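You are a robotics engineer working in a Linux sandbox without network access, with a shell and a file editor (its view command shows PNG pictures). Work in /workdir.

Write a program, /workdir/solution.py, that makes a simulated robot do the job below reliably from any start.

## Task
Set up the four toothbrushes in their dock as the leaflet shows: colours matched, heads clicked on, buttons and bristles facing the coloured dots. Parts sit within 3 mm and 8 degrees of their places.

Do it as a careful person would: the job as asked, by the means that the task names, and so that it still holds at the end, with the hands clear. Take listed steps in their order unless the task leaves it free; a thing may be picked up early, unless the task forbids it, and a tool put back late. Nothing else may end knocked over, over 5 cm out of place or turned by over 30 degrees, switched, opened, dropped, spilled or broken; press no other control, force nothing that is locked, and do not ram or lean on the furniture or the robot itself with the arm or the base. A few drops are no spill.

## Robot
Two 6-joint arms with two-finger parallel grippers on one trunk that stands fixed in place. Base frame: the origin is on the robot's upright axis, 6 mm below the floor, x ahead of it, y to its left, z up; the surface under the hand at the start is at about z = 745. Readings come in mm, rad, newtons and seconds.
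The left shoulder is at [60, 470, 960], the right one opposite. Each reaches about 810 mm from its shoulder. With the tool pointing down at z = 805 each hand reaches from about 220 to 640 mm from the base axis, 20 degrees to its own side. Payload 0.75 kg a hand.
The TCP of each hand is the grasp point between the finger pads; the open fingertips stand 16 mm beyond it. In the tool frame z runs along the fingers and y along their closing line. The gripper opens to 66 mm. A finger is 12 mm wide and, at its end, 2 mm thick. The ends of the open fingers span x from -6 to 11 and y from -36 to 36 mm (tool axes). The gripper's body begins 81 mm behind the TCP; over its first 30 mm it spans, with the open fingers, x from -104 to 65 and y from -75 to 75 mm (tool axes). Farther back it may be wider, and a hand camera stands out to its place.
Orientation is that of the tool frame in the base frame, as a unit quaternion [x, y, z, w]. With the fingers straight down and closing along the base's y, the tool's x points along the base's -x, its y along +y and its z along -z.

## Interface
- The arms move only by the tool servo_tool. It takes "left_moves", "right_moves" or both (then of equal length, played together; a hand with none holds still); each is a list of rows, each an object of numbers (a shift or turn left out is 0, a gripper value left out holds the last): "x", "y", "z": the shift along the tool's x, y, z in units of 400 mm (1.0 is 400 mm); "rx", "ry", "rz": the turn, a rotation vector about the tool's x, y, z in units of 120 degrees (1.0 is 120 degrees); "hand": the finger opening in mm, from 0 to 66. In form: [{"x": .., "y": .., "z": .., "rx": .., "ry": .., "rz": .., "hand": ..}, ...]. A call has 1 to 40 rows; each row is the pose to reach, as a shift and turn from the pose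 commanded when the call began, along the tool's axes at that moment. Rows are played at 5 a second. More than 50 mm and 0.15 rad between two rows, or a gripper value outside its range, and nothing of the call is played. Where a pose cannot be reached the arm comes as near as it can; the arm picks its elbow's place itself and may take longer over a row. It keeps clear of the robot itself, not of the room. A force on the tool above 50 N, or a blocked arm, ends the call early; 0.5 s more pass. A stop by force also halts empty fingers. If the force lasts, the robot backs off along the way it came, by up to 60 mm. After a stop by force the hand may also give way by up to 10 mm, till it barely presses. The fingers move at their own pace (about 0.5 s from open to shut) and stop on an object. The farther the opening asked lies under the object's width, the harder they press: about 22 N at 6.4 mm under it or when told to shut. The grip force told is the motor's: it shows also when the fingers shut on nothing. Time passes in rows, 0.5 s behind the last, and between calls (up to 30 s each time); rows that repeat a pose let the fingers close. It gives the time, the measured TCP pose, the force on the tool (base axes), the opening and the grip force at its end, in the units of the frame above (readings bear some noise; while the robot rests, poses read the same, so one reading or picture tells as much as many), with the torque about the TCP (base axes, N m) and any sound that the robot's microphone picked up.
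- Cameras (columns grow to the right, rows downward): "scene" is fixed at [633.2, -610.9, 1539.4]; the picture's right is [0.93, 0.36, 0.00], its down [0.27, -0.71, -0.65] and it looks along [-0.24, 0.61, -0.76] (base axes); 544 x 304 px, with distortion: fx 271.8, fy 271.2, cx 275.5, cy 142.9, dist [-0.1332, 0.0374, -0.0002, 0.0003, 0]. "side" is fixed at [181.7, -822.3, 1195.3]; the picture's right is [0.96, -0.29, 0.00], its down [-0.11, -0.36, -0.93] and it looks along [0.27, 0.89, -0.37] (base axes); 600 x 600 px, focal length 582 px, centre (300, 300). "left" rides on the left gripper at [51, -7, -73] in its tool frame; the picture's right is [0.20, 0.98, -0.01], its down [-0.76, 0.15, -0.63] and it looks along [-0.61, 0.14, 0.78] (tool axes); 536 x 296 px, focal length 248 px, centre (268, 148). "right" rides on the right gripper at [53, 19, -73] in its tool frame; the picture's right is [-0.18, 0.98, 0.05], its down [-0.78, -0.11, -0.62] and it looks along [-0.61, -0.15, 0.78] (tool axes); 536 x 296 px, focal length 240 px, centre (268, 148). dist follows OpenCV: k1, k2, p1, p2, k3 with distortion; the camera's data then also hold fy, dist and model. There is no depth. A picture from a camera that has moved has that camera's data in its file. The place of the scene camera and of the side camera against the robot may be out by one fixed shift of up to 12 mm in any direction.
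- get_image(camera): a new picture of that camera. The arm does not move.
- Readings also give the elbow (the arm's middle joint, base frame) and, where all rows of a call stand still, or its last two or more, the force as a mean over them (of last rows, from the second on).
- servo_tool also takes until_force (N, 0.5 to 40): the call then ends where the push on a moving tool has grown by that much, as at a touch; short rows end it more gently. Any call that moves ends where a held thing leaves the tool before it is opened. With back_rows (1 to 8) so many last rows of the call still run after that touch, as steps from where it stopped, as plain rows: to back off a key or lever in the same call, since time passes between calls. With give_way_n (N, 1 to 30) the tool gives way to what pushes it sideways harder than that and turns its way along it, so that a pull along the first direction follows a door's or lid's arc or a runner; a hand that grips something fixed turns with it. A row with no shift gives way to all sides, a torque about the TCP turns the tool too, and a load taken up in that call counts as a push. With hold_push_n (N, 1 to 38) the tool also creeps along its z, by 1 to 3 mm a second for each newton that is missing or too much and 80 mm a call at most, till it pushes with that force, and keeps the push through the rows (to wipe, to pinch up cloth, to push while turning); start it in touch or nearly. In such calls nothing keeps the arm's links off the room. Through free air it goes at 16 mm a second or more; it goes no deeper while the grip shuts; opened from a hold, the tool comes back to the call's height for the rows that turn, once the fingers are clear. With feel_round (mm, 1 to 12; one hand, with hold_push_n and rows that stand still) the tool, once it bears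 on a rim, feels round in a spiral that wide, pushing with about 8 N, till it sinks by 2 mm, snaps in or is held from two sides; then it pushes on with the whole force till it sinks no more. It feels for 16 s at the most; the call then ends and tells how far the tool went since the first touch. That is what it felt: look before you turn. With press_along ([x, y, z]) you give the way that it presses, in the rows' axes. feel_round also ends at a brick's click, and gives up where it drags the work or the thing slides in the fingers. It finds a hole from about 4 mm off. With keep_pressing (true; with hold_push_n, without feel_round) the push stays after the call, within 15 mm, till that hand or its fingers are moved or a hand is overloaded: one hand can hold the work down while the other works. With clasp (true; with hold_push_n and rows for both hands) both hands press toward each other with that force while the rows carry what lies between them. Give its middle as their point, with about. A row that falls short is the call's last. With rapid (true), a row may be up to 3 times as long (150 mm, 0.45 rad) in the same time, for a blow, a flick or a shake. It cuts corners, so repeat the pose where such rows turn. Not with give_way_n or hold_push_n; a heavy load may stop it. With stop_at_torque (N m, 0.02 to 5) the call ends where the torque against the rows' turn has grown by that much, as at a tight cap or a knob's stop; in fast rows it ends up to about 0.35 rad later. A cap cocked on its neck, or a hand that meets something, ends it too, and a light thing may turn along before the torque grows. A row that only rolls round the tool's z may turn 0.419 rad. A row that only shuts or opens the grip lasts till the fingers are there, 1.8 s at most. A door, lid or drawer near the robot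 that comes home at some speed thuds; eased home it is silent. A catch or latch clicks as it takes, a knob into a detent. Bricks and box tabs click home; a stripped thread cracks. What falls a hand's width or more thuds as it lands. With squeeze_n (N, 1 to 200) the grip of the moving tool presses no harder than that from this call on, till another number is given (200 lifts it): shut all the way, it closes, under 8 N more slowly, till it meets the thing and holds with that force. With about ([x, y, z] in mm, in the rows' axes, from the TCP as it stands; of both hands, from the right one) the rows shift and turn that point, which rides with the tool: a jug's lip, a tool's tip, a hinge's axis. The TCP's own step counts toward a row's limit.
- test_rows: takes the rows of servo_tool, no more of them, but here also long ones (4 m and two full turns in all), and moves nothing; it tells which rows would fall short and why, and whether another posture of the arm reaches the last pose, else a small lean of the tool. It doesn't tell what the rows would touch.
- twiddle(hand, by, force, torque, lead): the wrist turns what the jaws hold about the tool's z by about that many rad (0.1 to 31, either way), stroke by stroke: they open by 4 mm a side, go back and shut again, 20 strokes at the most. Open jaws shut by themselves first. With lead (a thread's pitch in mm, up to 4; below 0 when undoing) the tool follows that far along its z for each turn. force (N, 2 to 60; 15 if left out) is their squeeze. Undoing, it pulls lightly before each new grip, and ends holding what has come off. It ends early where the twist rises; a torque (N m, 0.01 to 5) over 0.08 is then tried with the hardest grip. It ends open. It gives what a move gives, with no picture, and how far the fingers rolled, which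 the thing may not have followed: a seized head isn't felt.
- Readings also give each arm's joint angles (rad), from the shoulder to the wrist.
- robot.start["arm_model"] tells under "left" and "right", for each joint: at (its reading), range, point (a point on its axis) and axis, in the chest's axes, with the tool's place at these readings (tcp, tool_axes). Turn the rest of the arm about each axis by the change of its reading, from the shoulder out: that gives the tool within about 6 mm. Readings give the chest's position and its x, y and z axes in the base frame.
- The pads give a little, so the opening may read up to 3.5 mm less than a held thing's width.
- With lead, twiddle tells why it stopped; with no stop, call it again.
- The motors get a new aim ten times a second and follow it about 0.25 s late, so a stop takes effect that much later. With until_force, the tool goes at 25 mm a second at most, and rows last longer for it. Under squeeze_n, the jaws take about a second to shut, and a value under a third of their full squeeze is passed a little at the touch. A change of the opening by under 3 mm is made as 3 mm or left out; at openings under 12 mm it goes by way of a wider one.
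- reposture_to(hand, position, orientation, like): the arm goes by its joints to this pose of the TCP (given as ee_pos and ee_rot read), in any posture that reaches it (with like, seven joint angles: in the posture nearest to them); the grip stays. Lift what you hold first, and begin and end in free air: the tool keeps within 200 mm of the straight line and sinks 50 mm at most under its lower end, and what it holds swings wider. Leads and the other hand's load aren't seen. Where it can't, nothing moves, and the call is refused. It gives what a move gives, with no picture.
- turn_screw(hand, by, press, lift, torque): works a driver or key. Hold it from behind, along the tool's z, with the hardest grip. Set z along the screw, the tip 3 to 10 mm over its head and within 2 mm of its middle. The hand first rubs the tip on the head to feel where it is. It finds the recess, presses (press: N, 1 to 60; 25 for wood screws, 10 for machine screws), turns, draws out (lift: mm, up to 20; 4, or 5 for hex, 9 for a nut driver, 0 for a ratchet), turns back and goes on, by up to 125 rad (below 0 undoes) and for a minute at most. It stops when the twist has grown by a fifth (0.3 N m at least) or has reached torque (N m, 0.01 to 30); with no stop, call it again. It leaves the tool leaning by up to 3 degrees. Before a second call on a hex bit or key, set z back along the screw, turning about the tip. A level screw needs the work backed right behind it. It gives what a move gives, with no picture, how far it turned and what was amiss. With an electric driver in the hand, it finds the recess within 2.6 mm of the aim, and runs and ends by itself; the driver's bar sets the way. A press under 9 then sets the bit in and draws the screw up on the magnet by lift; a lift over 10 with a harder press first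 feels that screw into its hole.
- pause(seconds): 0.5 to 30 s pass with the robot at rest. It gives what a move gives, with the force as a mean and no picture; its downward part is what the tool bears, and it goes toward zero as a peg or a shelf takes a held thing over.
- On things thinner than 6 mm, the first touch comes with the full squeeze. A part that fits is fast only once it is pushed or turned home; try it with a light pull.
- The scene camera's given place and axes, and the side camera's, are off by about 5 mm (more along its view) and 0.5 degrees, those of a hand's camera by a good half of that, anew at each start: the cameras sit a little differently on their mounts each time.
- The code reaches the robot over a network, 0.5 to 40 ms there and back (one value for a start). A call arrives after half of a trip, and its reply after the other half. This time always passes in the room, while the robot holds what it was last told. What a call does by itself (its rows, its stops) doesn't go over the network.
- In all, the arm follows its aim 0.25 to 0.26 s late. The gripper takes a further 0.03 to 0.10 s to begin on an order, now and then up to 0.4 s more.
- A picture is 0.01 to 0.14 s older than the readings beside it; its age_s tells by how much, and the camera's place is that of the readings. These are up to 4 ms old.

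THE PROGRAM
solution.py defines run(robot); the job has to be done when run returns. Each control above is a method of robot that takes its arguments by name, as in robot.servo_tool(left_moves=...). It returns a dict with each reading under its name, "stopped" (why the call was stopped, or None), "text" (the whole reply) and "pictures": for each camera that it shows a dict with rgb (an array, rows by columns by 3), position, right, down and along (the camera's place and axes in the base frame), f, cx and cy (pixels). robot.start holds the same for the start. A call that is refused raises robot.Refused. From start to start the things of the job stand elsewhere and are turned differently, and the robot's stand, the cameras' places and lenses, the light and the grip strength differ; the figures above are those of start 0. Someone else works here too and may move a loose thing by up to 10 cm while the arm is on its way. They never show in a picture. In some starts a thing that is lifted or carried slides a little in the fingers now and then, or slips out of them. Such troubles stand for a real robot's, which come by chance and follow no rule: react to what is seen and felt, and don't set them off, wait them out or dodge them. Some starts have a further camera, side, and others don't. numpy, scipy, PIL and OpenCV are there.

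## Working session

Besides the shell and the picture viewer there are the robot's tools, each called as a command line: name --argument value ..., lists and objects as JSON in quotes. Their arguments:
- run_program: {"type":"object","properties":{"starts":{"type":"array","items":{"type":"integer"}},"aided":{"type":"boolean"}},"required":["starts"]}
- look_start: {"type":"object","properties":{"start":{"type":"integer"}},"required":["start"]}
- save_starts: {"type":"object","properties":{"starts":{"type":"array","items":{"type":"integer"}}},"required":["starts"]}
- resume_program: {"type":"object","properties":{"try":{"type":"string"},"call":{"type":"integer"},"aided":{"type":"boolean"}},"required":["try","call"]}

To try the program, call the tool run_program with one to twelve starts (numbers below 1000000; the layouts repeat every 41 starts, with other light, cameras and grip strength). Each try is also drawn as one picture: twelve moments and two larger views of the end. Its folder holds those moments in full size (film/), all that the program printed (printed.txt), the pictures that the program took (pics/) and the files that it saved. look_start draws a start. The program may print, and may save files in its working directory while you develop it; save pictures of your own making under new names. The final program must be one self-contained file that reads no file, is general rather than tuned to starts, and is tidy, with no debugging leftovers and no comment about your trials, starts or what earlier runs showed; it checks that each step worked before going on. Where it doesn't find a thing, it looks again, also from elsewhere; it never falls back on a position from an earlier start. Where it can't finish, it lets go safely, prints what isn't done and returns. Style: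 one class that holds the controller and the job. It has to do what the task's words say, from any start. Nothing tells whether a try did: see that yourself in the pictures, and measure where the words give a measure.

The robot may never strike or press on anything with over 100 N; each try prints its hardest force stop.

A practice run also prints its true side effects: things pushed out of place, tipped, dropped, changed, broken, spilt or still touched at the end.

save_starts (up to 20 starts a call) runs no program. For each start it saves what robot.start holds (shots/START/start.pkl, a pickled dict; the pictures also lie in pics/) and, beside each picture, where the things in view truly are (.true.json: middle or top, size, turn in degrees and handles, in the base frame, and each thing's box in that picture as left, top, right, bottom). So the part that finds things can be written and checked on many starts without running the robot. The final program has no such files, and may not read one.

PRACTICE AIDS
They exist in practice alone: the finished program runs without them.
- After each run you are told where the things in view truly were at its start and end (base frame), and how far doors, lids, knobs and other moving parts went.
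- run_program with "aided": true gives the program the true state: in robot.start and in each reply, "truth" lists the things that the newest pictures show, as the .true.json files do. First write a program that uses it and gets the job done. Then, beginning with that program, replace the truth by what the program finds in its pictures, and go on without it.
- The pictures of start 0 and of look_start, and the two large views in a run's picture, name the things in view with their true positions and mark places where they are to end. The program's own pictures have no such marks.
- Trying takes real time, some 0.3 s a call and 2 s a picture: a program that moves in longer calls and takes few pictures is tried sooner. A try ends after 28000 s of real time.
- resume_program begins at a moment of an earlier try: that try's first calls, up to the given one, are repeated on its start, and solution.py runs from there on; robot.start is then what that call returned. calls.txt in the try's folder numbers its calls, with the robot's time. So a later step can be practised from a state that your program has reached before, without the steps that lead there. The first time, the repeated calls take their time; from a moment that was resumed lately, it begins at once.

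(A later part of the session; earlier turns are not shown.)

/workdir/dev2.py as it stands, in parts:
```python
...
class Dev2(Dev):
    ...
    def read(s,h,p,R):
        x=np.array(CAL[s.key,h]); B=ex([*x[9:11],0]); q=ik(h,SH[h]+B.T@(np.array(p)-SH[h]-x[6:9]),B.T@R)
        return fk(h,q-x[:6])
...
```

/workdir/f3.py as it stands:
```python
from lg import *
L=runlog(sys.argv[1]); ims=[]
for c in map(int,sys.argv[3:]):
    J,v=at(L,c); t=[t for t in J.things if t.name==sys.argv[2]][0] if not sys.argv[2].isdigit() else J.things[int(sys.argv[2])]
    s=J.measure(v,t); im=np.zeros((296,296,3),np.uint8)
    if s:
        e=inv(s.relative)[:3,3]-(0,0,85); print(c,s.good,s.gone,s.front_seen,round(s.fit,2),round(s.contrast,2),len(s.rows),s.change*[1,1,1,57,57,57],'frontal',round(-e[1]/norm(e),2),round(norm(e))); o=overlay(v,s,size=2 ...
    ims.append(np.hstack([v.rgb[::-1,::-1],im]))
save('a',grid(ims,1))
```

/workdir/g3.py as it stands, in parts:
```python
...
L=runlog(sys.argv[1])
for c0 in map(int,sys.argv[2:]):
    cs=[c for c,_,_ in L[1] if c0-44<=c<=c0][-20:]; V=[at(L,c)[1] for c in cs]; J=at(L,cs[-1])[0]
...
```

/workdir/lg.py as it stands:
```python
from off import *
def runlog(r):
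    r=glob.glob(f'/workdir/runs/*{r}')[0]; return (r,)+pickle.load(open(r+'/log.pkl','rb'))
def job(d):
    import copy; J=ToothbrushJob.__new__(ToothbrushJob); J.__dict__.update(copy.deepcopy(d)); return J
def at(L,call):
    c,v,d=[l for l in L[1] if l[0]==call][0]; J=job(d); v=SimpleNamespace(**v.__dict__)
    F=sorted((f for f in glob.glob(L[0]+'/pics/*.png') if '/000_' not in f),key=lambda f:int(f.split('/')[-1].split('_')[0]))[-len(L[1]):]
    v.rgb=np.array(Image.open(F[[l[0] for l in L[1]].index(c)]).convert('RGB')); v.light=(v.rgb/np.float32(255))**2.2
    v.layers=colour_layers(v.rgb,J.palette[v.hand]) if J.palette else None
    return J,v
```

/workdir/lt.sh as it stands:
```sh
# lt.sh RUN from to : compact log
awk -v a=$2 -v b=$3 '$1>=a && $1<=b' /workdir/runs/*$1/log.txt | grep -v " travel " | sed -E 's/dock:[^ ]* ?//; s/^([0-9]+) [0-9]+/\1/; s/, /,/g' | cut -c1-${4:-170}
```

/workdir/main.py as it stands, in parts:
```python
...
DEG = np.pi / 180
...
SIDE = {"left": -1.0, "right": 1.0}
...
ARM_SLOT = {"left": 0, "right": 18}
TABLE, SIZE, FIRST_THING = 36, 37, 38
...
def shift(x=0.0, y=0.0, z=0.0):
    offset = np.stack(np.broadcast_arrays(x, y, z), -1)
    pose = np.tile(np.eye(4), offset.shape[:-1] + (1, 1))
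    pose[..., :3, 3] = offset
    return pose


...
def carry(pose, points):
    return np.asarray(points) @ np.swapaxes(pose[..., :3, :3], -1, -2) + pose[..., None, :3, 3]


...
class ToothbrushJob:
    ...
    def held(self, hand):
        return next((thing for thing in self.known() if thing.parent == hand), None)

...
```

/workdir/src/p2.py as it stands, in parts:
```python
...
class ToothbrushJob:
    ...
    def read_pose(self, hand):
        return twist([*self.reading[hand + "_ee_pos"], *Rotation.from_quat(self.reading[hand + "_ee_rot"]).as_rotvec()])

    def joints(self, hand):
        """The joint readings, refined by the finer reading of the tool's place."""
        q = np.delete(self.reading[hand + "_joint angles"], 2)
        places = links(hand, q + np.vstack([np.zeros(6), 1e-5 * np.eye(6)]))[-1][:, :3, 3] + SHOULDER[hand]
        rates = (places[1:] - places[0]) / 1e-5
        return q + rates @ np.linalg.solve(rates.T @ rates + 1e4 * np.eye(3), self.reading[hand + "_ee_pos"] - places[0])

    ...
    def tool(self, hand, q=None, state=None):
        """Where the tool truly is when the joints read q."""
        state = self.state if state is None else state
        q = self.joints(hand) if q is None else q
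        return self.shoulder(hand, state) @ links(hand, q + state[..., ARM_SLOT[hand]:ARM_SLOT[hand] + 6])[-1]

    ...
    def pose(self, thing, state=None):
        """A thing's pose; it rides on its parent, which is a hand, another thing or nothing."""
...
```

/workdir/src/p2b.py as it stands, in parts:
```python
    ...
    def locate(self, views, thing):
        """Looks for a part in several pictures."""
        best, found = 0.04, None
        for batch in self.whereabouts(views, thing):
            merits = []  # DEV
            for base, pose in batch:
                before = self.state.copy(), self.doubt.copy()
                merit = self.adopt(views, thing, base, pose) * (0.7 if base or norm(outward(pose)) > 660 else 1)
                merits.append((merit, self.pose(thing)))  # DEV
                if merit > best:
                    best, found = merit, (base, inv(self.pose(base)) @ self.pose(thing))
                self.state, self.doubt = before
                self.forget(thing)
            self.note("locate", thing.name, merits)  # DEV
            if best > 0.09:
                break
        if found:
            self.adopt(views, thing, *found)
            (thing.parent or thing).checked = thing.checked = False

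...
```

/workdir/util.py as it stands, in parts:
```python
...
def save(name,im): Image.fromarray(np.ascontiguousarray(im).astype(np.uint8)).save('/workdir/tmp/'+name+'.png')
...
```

run_program --starts '[11,13,15,20,29,34]' --aided true

```text
start 11: the program ran to its end; ended at 2041 s after 926 calls; force stops 0; side effects: none; picture: runs/022_start11/film.png
truly, at the start (base frame, mm): toothbrush dock middle [536.0, 50.0, 750.0], turned 21.0 degrees; pink toothbrush handle middle [430.0, 220.0, 816.0], turned -69.0 degrees; pink marker ring middle [483.0, -198.0, 738.0], turned 118.0 degrees; blue toothbrush handle middle [465.0, 379.0, 816.0], turned -120.0 degrees; blue marker ring middle [547.0, -191.0, 738.0], turned -8.0 degrees; green toothbrush handle middle [571.0, 163.0, 816.0], turned -69.0 degrees; green marker ring middle [356.0, -63.0, 738.0], turned 36.0 degrees; purple toothbrush handle middle [304.0, 110.0, 816.0], turned -78.0 degrees; purple marker ring middle [283.0, -132.0, 738.0], turned -17.0 degrees; brush head middle [564.0, -251.0, 782.0], turned -84.0 degrees; brush head middle [587.0, -289.0, 782.0], turned -51.0 degrees; brush head middle [589.0, -340.0, 782.0], turned -78.0 degrees; brush head middle [617.0, -412.0, 782.0], turned -115.0 degrees; brush head holder middle [586.0, -337.0, 746.0], turned -73.0 degrees; leaflet middle [788.0, -269.0, 867.0], turned -80.0 degrees
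truly, at the end (base frame, mm): toothbrush dock middle [536.0, 50.0, 750.0], turned 21.0 degrees; pink toothbrush handle middle [435.0, 20.0, 828.0], turned 20.0 degrees; pink marker ring middle [434.0, 20.0, 884.0], turned 118.0 degrees; blue toothbrush handle middle [500.0, 46.0, 828.0], turned 21.0 degrees; blue marker ring middle [500.0, 45.0, 884.0], turned 48.0 degrees; green toothbrush handle middle [565.0, 71.0, 828.0], turned 22.0 degrees; green marker ring middle [566.0, 72.0, 884.0], turned 53.0 degrees; purple toothbrush handle middle [632.0, 96.0, 828.0], turned 20.0 degrees; purple marker ring middle [632.0, 97.0, 884.0], turned 37.0 degrees; brush head middle [566.0, 69.0, 929.0], turned 20.0 degrees; brush head middle [501.0, 43.0, 929.0], turned 20.0 degrees; brush head middle [435.0, 18.0, 929.0], turned 23.0 degrees; brush head middle [633.0, 94.0, 929.0], turned 21.0 degrees
All four toothbrushes are set up.
calls 926 pics 253 cpu 168

start 13: the program ran to its end; ended at 1912 s after 795 calls; force stops 0; side effects: none; picture: runs/022_start13/film.png
truly, at the start (base frame, mm): toothbrush dock middle [490.0, -41.0, 750.0], turned 36.0 degrees; pink toothbrush handle middle [340.0, 208.0, 810.0], turned -100.0 degrees; pink marker ring middle [337.0, -470.0, 739.0], turned -71.0 degrees; blue toothbrush handle middle [296.0, 79.0, 810.0], turned -166.0 degrees; blue marker ring middle [263.0, -424.0, 739.0], turned 109.0 degrees; green toothbrush handle middle [558.0, 194.0, 810.0], turned -110.0 degrees; green marker ring middle [546.0, -232.0, 739.0], turned 14.0 degrees; purple toothbrush handle middle [430.0, 247.0, 810.0], turned -82.0 degrees; purple marker ring middle [310.0, -312.0, 739.0], turned -110.0 degrees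; brush head middle [455.0, -162.0, 779.0], turned -87.0 degrees; brush head middle [457.0, -216.0, 779.0], turned -92.0 degrees; brush head middle [436.0, -276.0, 779.0], turned -97.0 degrees; brush head middle [451.0, -318.0, 779.0], turned -99.0 degrees; brush head holder middle [450.0, -246.0, 746.0], turned -95.0 degrees; leaflet middle [749.0, -226.0, 863.0], turned -104.0 degrees
truly, at the end (base frame, mm): toothbrush dock middle [490.0, -40.0, 750.0], turned 36.0 degrees; pink toothbrush handle middle [408.0, -90.0, 821.0], turned 36.0 degrees; pink marker ring middle [337.0, -470.0, 739.0], turned -71.0 degrees; blue toothbrush handle middle [459.0, -52.0, 821.0], turned 37.0 degrees; blue marker ring middle [260.0, -422.0, 739.0], turned 109.0 degrees; green toothbrush handle middle [512.0, -14.0, 821.0], turned 38.0 degrees; green marker ring middle [512.0, -14.0, 872.0], turned -34.0 degrees; purple toothbrush handle middle [563.0, 24.0, 821.0], turned 37.0 degrees; purple marker ring middle [563.0, 24.0, 872.0], turned -179.0 degrees; brush head middle [455.0, -162.0, 779.0], turned -87.0 degrees; brush head middle [513.0, -16.0, 913.0], turned 39.0 degrees; brush head middle [564.0, 23.0, 913.0], turned 35.0 degrees; brush head middle [225.0, -115.0, 742.0], turned -120.0 degrees; brush head holder middle [451.0, -245.0, 746.0], turned -95.0 degrees
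Not done: the ring of the pink toothbrush, the head of the pink toothbrush, the ring of the blue toothbrush, the head of the blue toothbrush.
calls 795 pics 266 cpu 178

start 15: the program ran to its end; ended at 2023 s after 862 calls; force stops 0; side effects: none; picture: runs/022_start15/film.png
truly, at the start (base frame, mm): toothbrush dock middle [505.0, 133.0, 764.0], turned 58.0 degrees; pink toothbrush handle middle [256.0, 453.0, 828.0], turned -32.0 degrees; pink marker ring middle [359.0, 188.0, 754.0], turned -104.0 degrees; blue toothbrush handle middle [292.0, 236.0, 828.0], turned -81.0 degrees; blue marker ring middle [287.0, -203.0, 754.0], turned 178.0 degrees; green toothbrush handle middle [646.0, 288.0, 828.0], turned -54.0 degrees; green marker ring middle [382.0, 81.0, 754.0], turned -26.0 degrees; purple toothbrush handle middle [594.0, 483.0, 828.0], turned -72.0 degrees; purple marker ring middle [406.0, -72.0, 754.0], turned -5.0 degrees; brush head middle [539.0, -105.0, 795.0], turned -84.0 degrees; brush head middle [540.0, -145.0, 795.0], turned -115.0 degrees; brush head middle [512.0, -186.0, 795.0], turned -111.0 degrees; brush head middle [507.0, -233.0, 795.0], turned -111.0 degrees; brush head holder middle [516.0, -180.0, 761.0], turned -111.0 degrees
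truly, at the end (base frame, mm): toothbrush dock middle [505.0, 133.0, 764.0], turned 58.0 degrees; pink toothbrush handle middle [445.0, 52.0, 839.0], turned 58.0 degrees; pink marker ring middle [445.0, 52.0, 892.0], turned -36.0 degrees; blue toothbrush handle middle [480.0, 108.0, 839.0], turned 59.0 degrees; blue marker ring middle [479.0, 108.0, 892.0], turned 80.0 degrees; green toothbrush handle middle [517.0, 166.0, 839.0], turned 59.0 degrees; green marker ring middle [517.0, 166.0, 892.0], turned -107.0 degrees; purple toothbrush handle middle [551.0, 223.0, 839.0], turned 58.0 degrees; purple marker ring middle [518.0, 96.0, 784.0], turned 1.0 degrees; brush head middle [518.0, 165.0, 934.0], turned 59.0 degrees; brush head middle [482.0, 107.0, 935.0], turned 59.0 degrees; brush head middle [447.0, 51.0, 934.0], turned 59.0 degrees; brush head middle [421.0, -175.0, 756.0], turned -126.0 degrees
Not done: the ring of the purple toothbrush, the head of the purple toothbrush.
calls 862 pics 253 cpu 174

start 20: the program ran to its end; ended at 2792 s after 1178 calls; force stops 0; side effects: none; picture: runs/022_start20/film.png
truly, at the start (base frame, mm): toothbrush dock middle [581.0, 24.0, 750.0], turned -177.0 degrees; pink toothbrush handle middle [567.0, 225.0, 816.0], turned -35.0 degrees; pink marker ring middle [337.0, -37.0, 738.0], turned -116.0 degrees; blue toothbrush handle middle [446.0, 360.0, 816.0], turned -137.0 degrees; blue marker ring middle [411.0, -301.0, 738.0], turned 115.0 degrees; green toothbrush handle middle [485.0, 173.0, 816.0], turned -86.0 degrees; green marker ring middle [494.0, -181.0, 738.0], turned 20.0 degrees; purple toothbrush handle middle [500.0, 296.0, 816.0], turned -148.0 degrees; purple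 marker ring middle [348.0, -405.0, 738.0], turned -162.0 degrees; brush head middle [609.0, -225.0, 782.0], turned -122.0 degrees; brush head middle [615.0, -291.0, 782.0], turned -125.0 degrees; brush head middle [590.0, -338.0, 782.0], turned -89.0 degrees; brush head middle [575.0, -386.0, 782.0], turned -123.0 degrees
truly, at the end (base frame, mm): toothbrush dock middle [581.0, 24.0, 750.0], turned -177.0 degrees; pink toothbrush handle middle [688.0, 21.0, 828.0], turned -173.0 degrees; pink marker ring middle [688.0, 20.0, 884.0], turned -71.0 degrees; blue toothbrush handle middle [617.0, 16.0, 828.0], turned -177.0 degrees; blue marker ring middle [618.0, 17.0, 884.0], turned -139.0 degrees; green toothbrush handle middle [545.0, 13.0, 828.0], turned -177.0 degrees; green marker ring middle [545.0, 12.0, 884.0], turned 70.0 degrees; purple toothbrush handle middle [475.0, 8.0, 828.0], turned -177.0 degrees; purple marker ring middle [475.0, 8.0, 884.0], turned 139.0 degrees; brush head middle [688.0, 23.0, 929.0], turned -177.0 degrees; brush head middle [618.0, -271.0, 747.0], turned -48.0 degrees; brush head middle [617.0, 19.0, 929.0], turned -179.0 degrees; brush head middle [682.0, -204.0, 746.0], turned 142.0 degrees
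Not done: the head of the green toothbrush, the head of the purple toothbrush.
calls 1178 pics 350 cpu 333

start 29: the program ran to its end; ended at 2108 s after 954 calls; force stops 0; side effects: none; picture: runs/022_start29/film.png
truly, at the start (base frame, mm): toothbrush dock middle [599.0, 110.0, 756.0], turned 58.0 degrees; pink toothbrush handle middle [436.0, 266.0, 821.0], turned -95.0 degrees; pink marker ring middle [323.0, 149.0, 745.0], turned 122.0 degrees; blue toothbrush handle middle [623.0, 505.0, 821.0], turned -124.0 degrees; blue marker ring middle [663.0, -141.0, 745.0], turned -142.0 degrees; green toothbrush handle middle [357.0, 353.0, 821.0], turned -60.0 degrees; green marker ring middle [364.0, -6.0, 745.0], turned -31.0 degrees; purple toothbrush handle middle [527.0, 327.0, 821.0], turned -77.0 degrees; purple marker ring middle [473.0, -73.0, 745.0], turned -96.0 degrees; brush head middle [572.0, -98.0, 787.0], turned -84.0 degrees; brush head middle [576.0, -137.0, 787.0], turned -89.0 degrees; brush head middle [590.0, -193.0, 787.0], turned -87.0 degrees; brush head middle [602.0, -267.0, 787.0], turned -94.0 degrees
truly, at the end (base frame, mm): toothbrush dock middle [599.0, 110.0, 756.0], turned 58.0 degrees; pink toothbrush handle middle [537.0, 27.0, 833.0], turned 58.0 degrees; pink marker ring middle [536.0, 27.0, 888.0], turned -10.0 degrees; blue toothbrush handle middle [573.0, 86.0, 833.0], turned 57.0 degrees; blue marker ring middle [573.0, 86.0, 888.0], turned 165.0 degrees; green toothbrush handle middle [611.0, 145.0, 833.0], turned 60.0 degrees; green marker ring middle [610.0, 146.0, 888.0], turned 50.0 degrees; purple toothbrush handle middle [648.0, 203.0, 833.0], turned 57.0 degrees; purple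 marker ring middle [648.0, 204.0, 888.0], turned -111.0 degrees; brush head middle [575.0, 85.0, 932.0], turned 58.0 degrees; brush head middle [613.0, 144.0, 932.0], turned 58.0 degrees; brush head middle [650.0, 202.0, 932.0], turned 56.0 degrees; brush head middle [538.0, 25.0, 932.0], turned 59.0 degrees
All four toothbrushes are set up.
calls 954 pics 254 cpu 164

start 34: the program ran to its end; ended at 3399 s after 1422 calls; force stops 0; side effects: none; picture: runs/022_start34/film.png
truly, at the start (base frame, mm): toothbrush dock middle [490.0, -95.0, 764.0], turned 2.0 degrees; pink toothbrush handle middle [314.0, 243.0, 826.0], turned -63.0 degrees; pink marker ring middle [550.0, -268.0, 753.0], turned 149.0 degrees; blue toothbrush handle middle [658.0, 207.0, 826.0], turned -139.0 degrees; green toothbrush handle middle [682.0, 164.0, 826.0], turned -100.0 degrees; green marker ring middle [259.0, -300.0, 753.0], turned 176.0 degrees; purple toothbrush handle middle [419.0, 170.0, 826.0], turned -117.0 degrees; purple marker ring middle [395.0, -245.0, 753.0], turned -103.0 degrees; brush head middle [465.0, -291.0, 794.0], turned -102.0 degrees; brush head middle [462.0, -356.0, 794.0], turned -103.0 degrees; brush head middle [444.0, -417.0, 794.0], turned -105.0 degrees; brush head middle [436.0, -445.0, 794.0], turned -88.0 degrees; brush head holder middle [464.0, -373.0, 761.0], turned -100.0 degrees; leaflet middle [778.0, -320.0, 872.0], turned -85.0 degrees
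truly, at the end (base frame, mm): toothbrush dock middle [490.0, -96.0, 764.0], turned 2.0 degrees; pink toothbrush handle middle [390.0, -91.0, 837.0], turned 3.0 degrees; pink marker ring middle [389.0, -91.0, 889.0], turned 127.0 degrees; blue toothbrush handle middle [456.0, -89.0, 837.0], turned 3.0 degrees; blue marker ring middle [456.0, -90.0, 889.0], turned 1.0 degrees; green toothbrush handle middle [523.0, -87.0, 837.0], turned 2.0 degrees; green marker ring middle [522.0, -87.0, 889.0], turned -166.0 degrees; purple toothbrush handle middle [590.0, -84.0, 837.0], turned 2.0 degrees; purple marker ring middle [589.0, -84.0, 889.0], turned -45.0 degrees; brush head middle [542.0, -156.0, 773.0], turned -12.0 degrees; brush head middle [590.0, -86.0, 931.0], turned 3.0 degrees; brush head middle [523.0, -89.0, 931.0], turned 3.0 degrees; brush head middle [456.0, -92.0, 931.0], turned 2.0 degrees; brush head holder middle [464.0, -373.0, 761.0], turned -100.0 degrees
Not done: the head of the pink toothbrush.
calls 1422 pics 455 cpu 327
```

```bash
cd /workdir; sed -i 's/norm(outward(pose)) > 660/norm(outward(pose)) > 720/' src/p2b.py; cat > ev.sh <<'E'
grep -E " (DROP|SETBACK|locate|plan) " /workdir/runs/*$1/log.txt | awk -v a=${2:-50} -v b=${3:-9999} '$1>=a && $1<=b' | sed -E 's/^([0-9]+) [0-9]+/\1/; s/, /,/g; s/ 0\.0[0-3]@[^ ]*//g; s/SETBACK/!/; s/[()'"'"']//g' | grep -vE "locate ([a-z]+ )?[a-z]+$" | cut -c1-110
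E
sh ev.sh 022_start13 0
```

```text
44 locate pink handle 0.29@339,207,0t0
44 locate blue handle 0.14@293,79,0t0
44 locate green handle 0.19@556,193,0t0
44 locate purple handle 0.27@428,247,0t0
44 locate head 0.19@454,-163,7t0 0.18@456,-216,8t0 0.15@435,-276,8t0 0.17@449,-319,8t0
44 locate head 0.18@456,-217,8t0 0.16@435,-276,8t0 0.13@450,-319,8t0
44 locate head 0.15@435,-276,8t0 0.14@450,-319,8t0
44 locate head 0.15@450,-319,8t0
44 locate pink ring 0.10@334,-470,0t0
44 locate blue ring 0.12@260,-424,0t0
44 locate green ring 0.16@543,-232,0t0
44 locate purple ring 0.17@306,-313,0t0
44 plan purple handle 1.10 [L,30,0.1]
86 plan green handle 2.10 [L,10,0.0,L,30,0.1]
100 DROP green handle [555.7,193.8,37.1]
101 ! let fall
148 locate green handle 0.21@559,190,0t0
148 locate pink ring 0.05@334,-470,0t0
148 locate pink ring 0.07@336,-467,4t91
148 plan green handle 2.10 [L,10,0.0,L,30,0.1]
174 plan green handle 1.10 [L,30,0.1]
210 plan blue handle 1.04 [R,20,0.0]
251 plan pink handle 1.10 [L,30,0.1]
296 plan purple ring 1.22 [R,38,0.1]
337 plan green ring 1.10 [R,30,0.1]
366 plan blue ring 1.03 [R,20,0.0]
378 DROP blue ring [262.4,-423.4,35.9]
379 ! let fall
426 locate blue ring 0.07@257,-421,0t0
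426 locate blue ring 0.05@262,-420,8t89 0.04@451,-347,19t92 0.09@479,-84,35t94
426 ! the hands cant get the blue ring to its seat
466 locate pink ring 0.06@333,-470,0t0
466 locate pink ring 0.13@336,-472,3t92
466 ! the hands cant get the blue ring to its seat
506 ! the hands cant get the blue ring to its seat
506 ! the hands cant get the pink ring to its seat
544 ! the hands cant get the pink ring to its seat
586 ! the hands cant get the pink ring to its seat
586 plan head 2.43 [R,20,0.0,L,38,0.1]
599 DROP head [271.5,-97.2,70.1]
600 ! let fall
643 locate head 0.06@262,-487,8t88 0.24@255,-126,10t91 0.05@475,-65,35t88 0.04@407,-139,33t88
643 plan head 2.21 [R,10,0.0,L,38,0.1]
666 plan head 1.19 [L,38,0.1]
710 plan head 2.31 [R,20,0.0,L,30,0.1]
743 plan head 1.10 [L,30,0.1]
```

```bash
cd /workdir && sh ev.sh 022_start15 | grep -v " plan " | head -14; echo; sh ev.sh 022_start20 640 | head -32; echo; sh ev.sh 022_start34 | grep -v " plan " | head -30
```

```text
104 DROP blue handle [349.0,219.9,43.9]
105 ! let fall
151 locate blue handle 0.19@456,305,11t88 0.29@358,228,14t91
398 DROP purple ring [523.9,90.1,193.6]
399 ! let fall
443 locate purple ring 0.15@524,89,30t0
484 ! the hands cant get the purple ring to its seat
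527 ! the hands cant get the purple ring to its seat
567 ! the hands cant get the purple ring to its seat
583 DROP head [439.3,-226.4,69.6]
584 ! let fall
625 locate head 0.19@459,-196,9t91 0.04@502,150,41t93

676 plan head 4.17 [R,20,0.0,L,66,0.7]
706 plan head 3.10 [L,66,0.7]
757 plan head 1.61 [R,57,0.3]
773 DROP head [614.3,-286.4,131.6]
774 ! let fall
818 locate head 0.17@627,-360,10t91 0.11@614,-302,15t89 0.23@626,-360,10t91 0.04@620,-290,19t100 0.21@613,-300
818 locate head 0.14@614,-301,15t89 0.06@621,-294,18t94 0.06@670,-226,7t85 0.23@613,-300,18t91 0.04@621,-292,1
818 locate head 0.05@665,-229,14t96 0.08@616,-302,13t89 0.06@621,-291,19t94
818 plan head 4.32 [R,52,0.3,L,52,0.2]
831 ! something is in the way of the right hand
832 plan head 4.22 [R,52,0.2,L,52,0.2]
844 ! something is in the way of the right hand
845 plan head 4.22 [R,52,0.2,L,52,0.2]
859 ! something is in the way of the right hand
860 plan head 4.31 [R,52,0.3,L,52,0.2]
872 ! something is in the way of the right hand
873 plan head 4.28 [R,52,0.3,L,52,0.2]
885 ! something is in the way of the right hand
886 plan head 4.27 [R,52,0.3,L,52,0.2]
899 ! something is in the way of the right hand
900 plan head 4.33 [R,52,0.3,L,52,0.2]
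912 ! something is in the way of the right hand
913 plan head 4.16 [R,52,0.2,L,52,0.2]
926 ! something is in the way of the right hand
927 plan head 4.32 [R,57,0.3,R,52,0.3]
957 plan head 1.47 [R,52,0.3]
1002 ! the hands cant get the head to its seat
1046 locate head 0.12@655,-253,18t93 0.13@663,-242,17t93 0.11@662,-241,15t92 0.22@654,-252,17t93 0.19@654,-252
1046 locate head 0.09@662,-240,18t95 0.10@662,-240,16t93 0.19@653,-250,20t94 0.27@653,-251,20t96 0.05@684,-212
1046 ! the hands cant get the head to its seat
1086 locate head 0.10@662,-240,17t94 0.05@663,-240,16t93 0.29@653,-251,18t94 0.06@686,-211,15t86
1086 ! the hands cant get the head to its seat

125 DROP blue handle [667.6,210.8,37.3]
126 ! let fall
176 locate blue handle 0.17@670,215,0t0
353 ! the left arm was stopped stopped in row 9 left hand: the held thing left the tool; the commanded pose is
401 locate pink handle 0.30@349,229,0t0
504 ! something is in the way of the right hand
520 ! something is in the way of the right hand
601 ! the right arm was stopped stopped in row 5 right hand: the held thing left the tool; the commanded pose 
645 locate green ring 0.17@533,-85,135t0 0.09@533,-84,136t0
699 DROP blue ring [505.9,-140.7,188.7]
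700 ! let fall
742 locate blue ring 0.17@560,-164,0t0
834 DROP head [508.3,-153.2,144.3]
835 ! let fall
876 locate head 0.04@631,-93,42t90
1007 locate head 0.06@447,-438,18t95
1012 ! the head isnt where it was
1054 locate head 0.04@555,-147,0t0
1054 locate head 0.04@442,-118,33t85
1096 locate head 0.04@207,-486,9t98
1174 locate head 0.04@515,-75,43t95 0.07@503,-113,36t86
1174 ! the hands cant get the head to its seat
1212 locate head 0.04@745,-306,0t0
1212 locate head 0.05@196,-648,4t87 0.04@417,-72,41t97 0.04@568,-63,41t93
1216 ! the head isnt where it was
1334 locate head 0.04@416,-73,42t95
1334 ! the hands cant get the head to its seat
1412 locate head 0.04@205,-438,1t94 0.04@630,-129,29t82 0.04@418,-72,42t97
1412 ! the hands cant get the head to its seat
```

```bash
cd /workdir && sh lt.sh 022_start34 486 545 150 | grep -v " lower " | head -24; cat > g5.py <<'E'
from lg import *
L=runlog(sys.argv[1]); a,b=map(int,sys.argv[2:4])
for s in L[2]:
    if a<=s[0]<=b: print(s[0],s[1],s[2].round(1),(s[3]*1000).round(0),s[6].round(2))
E
python g5.py 022_start34 494 504
```

```text
486 looked rl purple ring 0.89/0.60/53; purple ring 0.93/0.75/28 | purple ring:[11.2,2.8,0.9]t0/2
504 SETBACK something is in the way of the right hand
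507 put purple ring 1.18 [('R',28,0.2)]
511 slack purple ring 0.82 0.93 [1.9,-1.7,0.2,0.3,0.3,-0.2]
511 looked rl purple handle!! 0.37/-0.07/93; purple ring 0.92/0.56/53; purple ring 0.89/0.77/47 | purple ring:[13.4,-5.1,-0.3]t0/2
520 SETBACK something is in the way of the right hand
523 put purple ring 1.16 [('R',28,0.2)]
527 looked rl purple handle!! 0.40/-0.11/91; purple ring 0.92/0.63/51; purple ring 1.00/0.77/45 | purple ring:[12.7,-2.2,0.0]t0/1
534 looked rl purple ring 0.92/0.61/53; purple ring 0.79/0.79/29 | purple ring:[11.6,2.1,0.2]t0/2
545 entry purple ring [-0.4,0.7,13.7,-0.2,-0.2,-0.2]
494 right [2.  1.7 4.6] [ -1.   1. -12.   3.  -1.  -2.] [ 0.64  0.87  0.66 -0.09  1.18  0.1 ]
495 right [-1.8  2.7 -2.3] [ 6. -0.  9. -4. -8.  1.] [ 0.64  0.87  0.66 -0.09  1.18  0.1 ]
496 right [2.1 1.3 4.5] [  1.   2. -16.  -4.   2.  -0.] [ 0.64  0.87  0.66 -0.09  1.18  0.1 ]
497 right [0.6 2.  0.6] [ 2.  0. -0.  1. -8.  1.] [ 0.64  0.87  0.66 -0.09  1.18  0.1 ]
498 right [ 0.2  1.9 -2.9] [ 2.  9. -8. -1. -1.  2.] [ 0.64  0.89  0.63 -0.09  1.2   0.1 ]
499 right [  0.    0.6 -13.2] [ 1. 24. -7. -1. -1. -1.] [ 0.64  0.87  0.73 -0.09  1.11  0.1 ]
500 right [-1.1 -0.2 -8. ] [ 0. 15. -7.  1.  8.  6.] [ 0.64  0.87  0.73 -0.09  1.11  0.1 ]
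501 right [-0.2  2.1 -5.4] [  4.   7.   5.  -4. -13.  -1.] [ 0.64  0.87  0.73 -0.09  1.11  0.1 ]
502 right [ 2.  -0.5 -4.5] [-4. 10. -4.  5. -6. -4.] [ 0.64  0.87  0.73 -0.09  1.11  0.11]
503 right [-1.6  2.2 -4.8] [ 5.  4.  8. -4. -9.  2.] [ 0.64  0.87  0.73 -0.09  1.11  0.11]
504 right [ 0.3 -0.9 -5. ] [ -2.   3.   9.   1. -10.  -1.] [ 0.64  0.87  0.74 -0.09  1.1   0.11]
```

```bash
cd /workdir && awk '$1>=462 && $1<=560' runs/022_start34/log.txt | grep -E "looked|slack|release" | sed -E 's/^([0-9]+) [0-9]+/\1/' | cut -c1-190; python g5.py 022_start34 486 493;  python f3.py 022_start34 "purple ring" 510 511
```

```text
473 looked r purple ring 0.92/0.59/53 | dock:[10.4,1.9,0.5]y0t0/0 purple ring:[9.9,2.1,1.1]t2/3
479 looked rl purple handle!! 0.26/-0.13/80; purple ring 0.94/0.59/53; purple ring 0.91/0.78/46 | dock:[10.3,1.9,0.5]y0t0/0 purple ring:[13.1,-2.7,0.1]t1/1
486 looked rl purple ring 0.89/0.60/53; purple ring 0.93/0.75/28 | dock:[10.3,2.0,0.5]y0t0/0 purple ring:[11.2,2.8,0.9]t0/2
511 slack purple ring 0.82 0.93 [1.9,-1.7,0.2,0.3,0.3,-0.2]
511 looked rl purple handle!! 0.37/-0.07/93; purple ring 0.92/0.56/53; purple ring 0.89/0.77/47 | dock:[10.3,2.0,0.5]y1t0/0 purple ring:[13.4,-5.1,-0.3]t0/2
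527 looked rl purple handle!! 0.40/-0.11/91; purple ring 0.92/0.63/51; purple ring 1.00/0.77/45 | dock:[10.3,2.0,0.5]y1t0/0 purple ring:[12.7,-2.2,0.0]t0/1
534 looked rl purple ring 0.92/0.61/53; purple ring 0.79/0.79/29 | dock:[10.3,1.9,0.5]y1t0/0 purple ring:[11.6,2.1,0.2]t0/2
549 release purple ring [-1.3,0.4,3.3,-0.0,-0.0,-0.1]
553 looked rl purple ring 0.87/0.98/31; purple ring 0.73/0.88/33 | dock:[10.0,2.2,0.5]y1t0/0 purple ring:[9.3,3.3,0.8]t0/0
556 looked r green ring 0.87/0.80/75 | dock:[10.1,2.1,0.5]y1t0/0 green ring:[11.5,-0.0,0.9]t0/0
560 looked r green ring 0.92/0.79/75 | dock:[10.1,2.1,0.6]y1t0/0 green ring:[11.5,0.3,0.9]t0/0
487 right [1.6 1.6 2.3] [  0.   3. -11.   1.  -2.   0.] [ 0.64  0.87  0.66 -0.09  1.18  0.1 ]
488 right [ 1.1  3.2 -1.5] [  2.  14. -20.   2.   2.  -1.] [ 0.64  0.89  0.63 -0.09  1.2   0.1 ]
489 right [2.7 2.2 2.5] [  0.  13. -30.   0.   8.  -2.] [ 0.64  0.87  0.66 -0.09  1.18  0.1 ]
490 right [ 1.   2.5 -0.5] [  3.  16. -29.  -1.  12.  -2.] [ 0.64  0.89  0.63 -0.09  1.2   0.1 ]
491 right [1.5 0.8 3.3] [ -1.   4. -17.   1.   7.   0.] [ 0.64  0.87  0.66 -0.09  1.18  0.1 ]
492 right [ 0.6  3.3 -1.3] [  3.  10. -14.   0.  -1.   3.] [ 0.64  0.88  0.64 -0.09  1.19  0.1 ]
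493 right [1.6 1.  5.7] [  2.   1. -18.  -6.   7.   1.] [ 0.64  0.87  0.66 -0.09  1.18  0.1 ]
510 True False False 0.92 0.59 53 [-0.17 -0.68 -1.05 -0.07 -0.13  0.04] frontal -0.95 85
511 True False False 0.84 0.71 45 [-2.97  0.05  0.12  0.22  0.16 -0.  ] frontal 0.03 249
```

View /workdir/tmp/a.png

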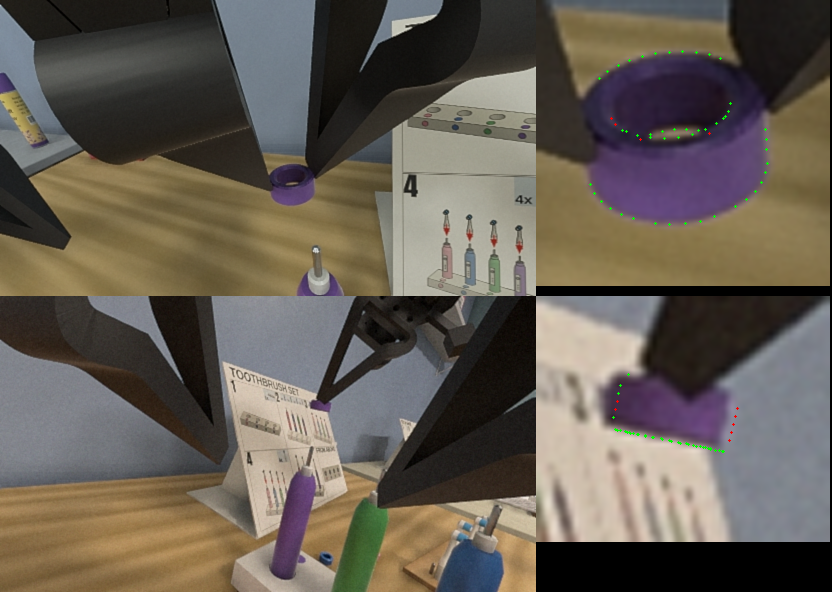

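```bash
cd /workdir && cat > g6.py <<'E'
from lg import *
MID={'handle':(0,-.5,77),'ring':(0,0,4.35),'head':(0,-2.5,37.5),'dock':(0,0,15)}
def err(J,t,T):
    mid=carry(J.pose(t),[J.size*np.array(MID[t.kind])])[0]+(0,0,J.state[TABLE]); C=[x for x in T if x['name'].endswith(t.kind)]
    return min((mid-x['centre'] for x in C),key=norm) if C else None
for r in sys.argv[1:]:
    L=runlog(r); o=r
    for hand in SIDE:
        A=[];B=[]; M=[m for m in L[4] if m[1]==hand]; last=-9
        for c,v,d in L[1]:
            J=ToothbrushJob.__new__(ToothbrushJob); J.__dict__.update(d); t=J.held(hand)
            if not t or v.hand!=hand: continue
            e,e0=err(J,t,d['seen_truth']),err(J,J.dock,d['seen_truth'])
            if e is None or e0 is None or norm(e-e0)>9: continue
            w=np.zeros(6)
            for m in M:
                if m[0]<c: w=np.clip(w+(m[5]-m[2])/.003,-1,1)
            q=J.joints(hand); p=(inv(J.tool(hand))@J.pose(t)@shift(*MID[t.kind]))[:3,3]
            P=carry(J.tool(hand,q+np.vstack([np.zeros(6),1e-3*np.eye(6)])),[p])[:,0]; R=(P[1:]-P[0]).T
            u=R[:,0]/norm(R[:,0]); A.append([norm(R[:,0])*w[0],norm(R[:,0])]); B.append((e-e0)@u)
        if len(A)>5:
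            A=np.array(A);B=np.array(B); x=np.linalg.lstsq(A,B,rcond=None)[0]; o+=f' | {hand} n{len(B)} play {x[0]:.1f} mrad rms {B.std():.1f}->{(B-A@x).std():.1f} max {abs(B).max():.1f}'
    print(o)
E
python g6.py 022_start34 022_start29 022_start20 022_start15 022_start13 022_start11 021_start6 021_start8 021_start10 020_start1 020_start3 020_start31 019_start0 019_start2 019_start4 019_start5
```

```text
022_start34 | left n16 play 0.3 mrad rms 1.0->1.2 max 3.0 | right n39 play -0.4 mrad rms 1.7->1.7 max 7.4
022_start29 | left n45 play 0.4 mrad rms 0.8->0.8 max 2.6 | right n19 play -0.8 mrad rms 0.5->0.4 max 2.0
022_start20 | left n29 play -0.3 mrad rms 1.2->1.3 max 3.9 | right n20 play -1.0 mrad rms 0.8->1.0 max 3.0
022_start15 | left n37 play -0.3 mrad rms 1.3->1.3 max 3.4 | right n13 play 1.3 mrad rms 1.2->1.4 max 4.8
022_start13 | left n22 play 0.5 mrad rms 0.5->0.4 max 1.1 | right n18 play 0.8 mrad rms 0.6->0.5 max 1.3
022_start11 | left n31 play -0.1 mrad rms 0.9->0.9 max 2.0 | right n22 play -0.1 mrad rms 0.6->0.6 max 1.6
021_start6 | left n8 play -2.0 mrad rms 1.1->0.7 max 1.8 | right n16 play 0.9 mrad rms 1.1->1.2 max 3.5
021_start8 | left n34 play 0.3 mrad rms 0.5->0.5 max 1.3 | right n15 play -0.4 mrad rms 0.4->0.4 max 0.8
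021_start10 | left n11 play -0.4 mrad rms 0.4->0.4 max 0.9 | right n25 play -0.0 mrad rms 0.4->0.4 max 1.2
020_start1 | left n31 play 0.1 mrad rms 0.8->0.8 max 2.0 | right n6 play -0.3 mrad rms 1.0->1.0 max 1.6
020_start3 | left n27 play 0.8 mrad rms 0.6->0.6 max 1.4 | right n18 play -0.0 mrad rms 0.5->0.6 max 1.9
020_start31 | left n37 play -0.6 mrad rms 1.6->1.6 max 3.7 | right n9 play -0.2 mrad rms 1.4->1.8 max 5.2
019_start0 | left n29 play 0.4 mrad rms 0.6->0.5 max 1.3 | right n14 play -0.5 mrad rms 0.9->1.0 max 2.8
019_start2 | left n26 play 0.1 mrad rms 0.5->0.5 max 1.0 | right n15 play -0.0 mrad rms 0.5->0.5 max 1.3
019_start4 | left n15 play -0.1 mrad rms 0.6->0.6 max 1.3 | right n33 play -0.1 mrad rms 0.4->0.4 max 0.9
019_start5 | left n32 play 0.0 mrad rms 1.4->1.4 max 3.5 | right n18 play 1.7 mrad rms 1.1->1.0 max 3.2
```

```bash
cd /workdir && python - <<'E'
s=open('g6.py').read()
s=s.replace("u=R[:,0]/norm(R[:,0]);","u=R[:,0]/norm(R[:,0]); Z.append((round(float((q+J.state[ARM_SLOT[hand]:][:6])[3]),2),c,t.kind[:2],round(float((e-e0)@u),1),''.join('+' if a>.5 else '-' if a<-.5 else '0' for a in w),*q[[4,5]].round(1).tolist()));")
s=s.replace("A=[];B=[];","A=[];B=[];Z=[];").replace("        if len(A)>5:","        if hand==sys.argv[1]: print(r,'; '.join(' '.join(map(str,z)) for z in sorted(Z,key=lambda z:z[1])))\n        if 0:").replace("sys.argv[1:]","sys.argv[2:]").replace("    print(o)","")
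open('g7.py','w').write(s)
E
python g7.py right 022_start34 020_start31; python g7.py left 020_start31
```

```text
022_start34 -0.04 80 ha 0.8 +---+0 0.7 0.1; 0.29 86 ha -1.7 -+-++- 1.2 -0.6; 0.31 92 ha 2.2 00-+0- 1.1 -0.6; -0.34 224 ha 0.0 ---++- 1.5 1.6; -0.34 228 ha -0.3 ---++- 1.5 1.6; 0.23 233 ha 0.2 --++-- 1.3 -0.7; 0.23 238 ha -0.7 0+-0++ 1.2 -0.7; -0.34 303 ha 0.4 ---++- 1.5 1.6; 0.23 310 ha -1.1 -+++-- 1.1 -0.7; 0.25 318 ha -0.5 ---++- 1.0 -0.7; -0.73 473 ri 0.7 0--++- 0.9 2.0; -0.05 478 ri -5.0 -+-++- 1.3 0.1; -0.05 485 ri 0.1 0++0-- 1.2 0.1; -0.05 510 ri -7.4 ++-++- 1.3 0.1; -0.08 526 ri -4.9 +-+--+ 1.3 0.1; -0.07 533 ri -1.2 0+-0+0 1.2 0.1; 0.68 581 ri -2.2 ----++ 0.6 -1.9; 0.08 585 ri 0.2 ++--++ 1.4 -0.3; 0.08 593 ri 0.9 +++--- 1.3 -0.3; -0.23 662 ri -0.3 -+-++- 1.5 0.7; -0.07 665 ri -0.2 --++-- 1.4 0.2; -0.07 670 ri -0.7 0-00-0 1.3 0.2; -0.09 697 ri -0.2 ---++- 0.9 0.3; 0.58 760 ri 0.3 0-+-++ 1.1 -1.5; 0.39 766 ri -0.6 +-+--+ 1.1 -0.9; 0.41 769 ri -0.3 ++++-- 1.0 -1.0; 0.13 799 ri -0.6 0---++ 1.0 -0.7; -0.04 803 ri -0.9 ++--++ 1.3 0.3; -0.05 806 ri 0.1 +++--+ 1.3 0.3; -0.89 833 he -0.4 --+++- 1.2 2.2; -0.77 891 he -0.3 --+++- 1.5 2.4; -0.54 896 he 0.2 -+-++- 0.6 0.7; -0.55 899 he -0.5 0+--++ 0.6 0.7; -0.59 936 he -1.3 --+++- 1.5 2.5; -0.72 940 he -1.4 +----- 1.0 1.2; -0.73 943 he 0.1 -0+--- 0.9 1.1; -0.06 1109 he -0.8 0--++- 0.7 0.3; 0.12 1114 he -0.3 ++-++- 1.6 -0.7; 0.12 1117 he -0.6 +-++-- 1.5 -0.7
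020_start31 -0.95 365 ri 1.1 --+++- 0.5 1.2; 1.4 368 ri 1.2 ++-+-- 0.6 -1.9; 1.46 370 ri 0.7 ++-+-- 0.6 -1.9; 0.67 434 ri 5.2 +-+-++ 1.2 -2.8; -0.21 442 ri 1.8 0+-++- 0.7 0.2; -0.31 445 ri 1.2 +-+--+ 0.5 0.3; -0.81 659 he 4.0 --+++- 1.5 2.4; -0.58 664 he 1.3 -+-++- 0.7 0.7; -0.63 669 he 1.6 0+--+- 0.6 0.7
020_start31 1.04 57 ha -2.8 +-+-++ 1.6 -2.3; 1.04 60 ha -3.4 +-+-++ 1.6 -2.3; -0.85 68 ha 0.4 +++--+ 0.4 0.9; -0.93 71 ha 0.6 +++--+ 0.4 1.0; 1.05 100 ha -3.4 +---++ 0.9 -2.1; 1.05 103 ha -3.7 +---++ 0.9 -2.1; 0.32 110 ha 1.6 ++---+ 0.7 -0.5; 0.36 115 ha 1.1 0-++-- 0.6 -0.5; 0.15 139 ha -1.3 +---++ 1.5 -1.2; 0.12 142 ha -2.0 +-+--- 1.3 -2.6; 0.12 146 ha -2.3 ++-0++ 1.3 -2.6; -0.52 163 ha -2.3 ---++- 1.3 2.0; -0.52 166 ha -2.7 ---++- 1.3 2.0; 0.33 171 ha -0.3 ++--++ 1.1 -0.8; 0.35 177 ha -0.6 +-++-- 1.0 -0.8; 0.39 202 ha -2.0 +---++ 1.1 -1.9; 0.39 205 ha -2.1 +---++ 1.1 -1.9; 0.25 210 ha -0.7 ++--++ 1.2 -0.8; 0.26 215 ha 0.2 +-++-- 1.2 -0.9; 1.68 242 ri -1.5 +-+--+ 0.7 -2.3; 0.59 247 ri 2.1 -+---+ 0.7 -0.8; 0.69 250 ri 2.1 --++-- 0.6 -0.9; -1.21 278 ri -0.2 --+++- 0.5 1.6; -0.35 282 ri 0.1 -+-++- 0.9 0.5; -0.36 285 ri -0.1 -++--+ 0.8 0.5; 0.31 394 ri -1.4 +-0-++ 1.4 -2.7; 0.11 400 ri -0.2 ++-+-- 1.1 -0.3; 0.13 403 ri -1.3 -+++-- 1.1 -0.3; 1.46 483 he 0.6 +-+-++ 1.0 -2.1; -0.52 489 he 0.8 -+-++- 0.5 0.6; -0.63 492 he 0.6 +++--+ 0.5 0.7; 1.28 543 he 1.6 +-+-++ 0.8 -1.8; -0.86 548 he 0.1 -+-+-- 1.0 1.1; -0.85 552 he 1.8 -+-++- 1.0 1.1; 0.39 602 he 2.0 +---++ 0.7 -0.7; -0.42 605 he -0.7 --+-++ 1.0 0.7; -0.45 608 he -0.0 +++--+ 1.0 0.7
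```

```bash
cd /workdir && python - <<'E'
from lg import *
L=runlog('022_start34')
for c,v,d in L[1]:
    if c in (478,479,485,486,510,511,526,533,665,803):
        R=d['reading']; J=job(d); t=J.held('right'); T=[x for x in d['seen_truth'] if x['name'].endswith('ring') and x['name'][:4]==t.name[:4]]
        print(c,R['right_force'],R['right_ft_torque'],J.joints('right').round(3).tolist(),R['right_ee_pos'],T[0]['centre'],v.mount[:3,3])
print((J.state[18:24]/DEG),np.sqrt(np.diag(J.doubt))[18:24]/DEG)
E
```

```text
478 [-9.9, -7.7, -1.9] [0.08, -0.12, 0.0] [0.636, 0.869, 0.569, -0.077, 1.258, 0.091] [592.5, -95.1, 968.5] [589.0, -83.0, 955.0] [ 48.61  16.7  -73.3 ]
479 [-9.9, -7.7, -1.9] [0.08, -0.12, 0.0] [0.636, 0.869, 0.569, -0.077, 1.258, 0.091] [592.5, -95.1, 968.5] [589.0, -83.0, 955.0] [ 52.85  -9.49 -72.42]
485 [-1.7, -2.0, 1.3] [-0.04, 0.1, 0.01] [0.641, 0.868, 0.651, -0.084, 1.189, 0.096] [591.0, -93.4, 943.3] [589.0, -87.0, 929.0] [ 48.48  16.73 -73.61]
486 [-1.7, -2.0, 1.3] [-0.04, 0.1, 0.01] [0.641, 0.868, 0.651, -0.084, 1.189, 0.096] [591.0, -93.4, 943.3] [589.0, -87.0, 929.0] [ 52.85  -9.49 -72.42]
510 [-4.6, -3.2, 0.0] [-0.04, 0.0, -0.01] [0.644, 0.897, 0.517, -0.082, 1.297, 0.089] [590.5, -91.8, 966.6] [587.0, -77.0, 953.0] [ 48.78  16.81 -73.39]
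511 [-4.6, -3.2, 0.0] [-0.04, 0.0, -0.01] [0.644, 0.897, 0.517, -0.082, 1.297, 0.089] [590.5, -91.8, 966.6] [587.0, -77.0, 953.0] [ 53.01  -9.65 -72.71]
526 [10.5, 8.4, 1.9] [-0.05, 0.16, 0.01] [0.657, 0.878, 0.545, -0.108, 1.286, 0.14] [586.9, -90.0, 969.8] [584.0, -78.0, 956.0] [ 48.57  16.75 -73.29]
533 [-9.1, -7.9, -1.4] [0.05, -0.11, 0.0] [0.65, 0.878, 0.634, -0.105, 1.204, 0.143] [590.1, -91.9, 943.0] [588.0, -84.0, 929.0] [ 48.59  16.86 -73.45]
665 [8.7, 7.5, 2.1] [-0.09, 0.07, -0.03] [0.712, 0.761, 0.749, -0.099, 1.382, 0.19] [526.0, -93.8, 961.8] [523.0, -87.0, 950.0] [ 48.52  16.81 -73.37]
803 [-4.5, -4.7, -1.6] [0.11, -0.05, -0.01] [0.86, 0.448, 1.271, -0.075, 1.326, 0.314] [396.8, -100.8, 962.0] [390.0, -92.0, 948.0] [ 48.55  16.65 -73.14]
[-0.41 -0.01 -0.38  1.77 -3.55 -1.24] [0.07 0.04 0.03 0.03 0.03 0.16]
```

```bash
cd /workdir && cat > g8.py <<'E'
from lg import *
for r in sys.argv[1:]:
  L=runlog(r); prev=None; o=[]
  for c,v,d in L[1]:
    J=ToothbrushJob.__new__(ToothbrushJob); J.__dict__.update(d); h=v.hand; t=J.held(h)
    if not t: continue
    R=d['reading']; T=[x for x in d['seen_truth'] if x['name'].endswith(t.kind)]
    if not T: continue
    P=J.read_pose(h); x=min(T,key=lambda x:norm(x['centre']-P[:3,3])); e=carry(inv(P),[x['centre']])[0]; q=J.joints(h)
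    if prev and prev[0]==(h,t.name) and c-prev[1]<16 and 10<norm(P[:3,3]-prev[4])<45 and norm(e-prev[2])>2.2:
        o.append(f"{prev[1]}>{c} {h[0]} {t.kind[:2]} d{(P[:3,:3]@(e-prev[2])).round(0)} q{q.round(2)} at{P[:2,3].round(0)}")
    prev=((h,t.name),c,e,q,P[:3,3])
  print(r,*o,sep='\n  ')
E
python g8.py 022_start34 022_start29 022_start20 022_start15 022_start13 022_start11 021_start6 021_start8 020_start1 020_start3 020_start31 019_start0 019_start2 019_start3 019_start4 019_start5
```

```text
022_start34
  86>92 r ha d[ 2. -4. -0.] q[ 0.55  0.94  0.73  0.27  1.09 -0.62] at[588. -88.]
  478>485 r ri d[ 2. -6. -1.] q[ 0.64  0.87  0.65 -0.08  1.19  0.1 ] at[591. -93.]
  526>533 r ri d[ 1. -4. -0.] q[ 0.65  0.88  0.63 -0.1   1.2   0.14] at[590. -92.]
022_start29
  867>870 r he d[5. 1. 1.] q[ 0.82  0.67  1.87  1.93  0.63 -2.42] at[337.  -7.]
022_start20
022_start15
022_start13
022_start11
021_start6
021_start8
020_start1
020_start3
020_start31
  247>250 l ri d[-1.  2.  2.] q[ 0.46  1.09  0.51  0.59  0.63 -0.87] at[706.  79.]
019_start0
019_start2
019_start3
  148>153 l ha d[-4.  3. -2.] q[ 0.79  0.51  1.42 -0.03  1.02  0.31] at[430. 106.]
019_start4
019_start5
  274>280 l ri d[-2. -2. -1.] q[ 0.5   1.04  0.66  0.77  0.65 -0.91] at[662.  43.]
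```

```bash
cd /workdir && ls shots/34/pics runs/022_start34/film | head -30; python - <<'E'
from lg import *
import glob
F=sorted(glob.glob('shots/34/pics/*scene.png'))
a=np.array(Image.open(F[0]).convert('RGB')); L=runlog('022_start34')
b=at(L,479)[1].rgb[::-1,::-1]; c=at(L,486)[1].rgb[::-1,::-1]
im=np.zeros((600,1080,3),np.uint8); im[:304,:544]=a; im[304:,:536]=b; im[304:,540:1076]=c; im[:296,544:]=at(L,87)[1].rgb[::-1,::-1]; save('a',im)
E
```

```text
runs/022_start34/film:
00_0s.png
01_58s.png
02_192s.png
03_306s.png
04_477s.png
05_738s.png
06_1141s.png
07_1414s.png
08_1743s.png
09_2157s.png
10_2954s.png
11_3399s.png

shots/34/pics:
000_left.json
000_left.png
000_left.true.json
000_right.json
000_right.png
000_right.true.json
000_scene.json
000_scene.png
000_scene.true.json
000_side.json
000_side.png
000_side.true.json
```

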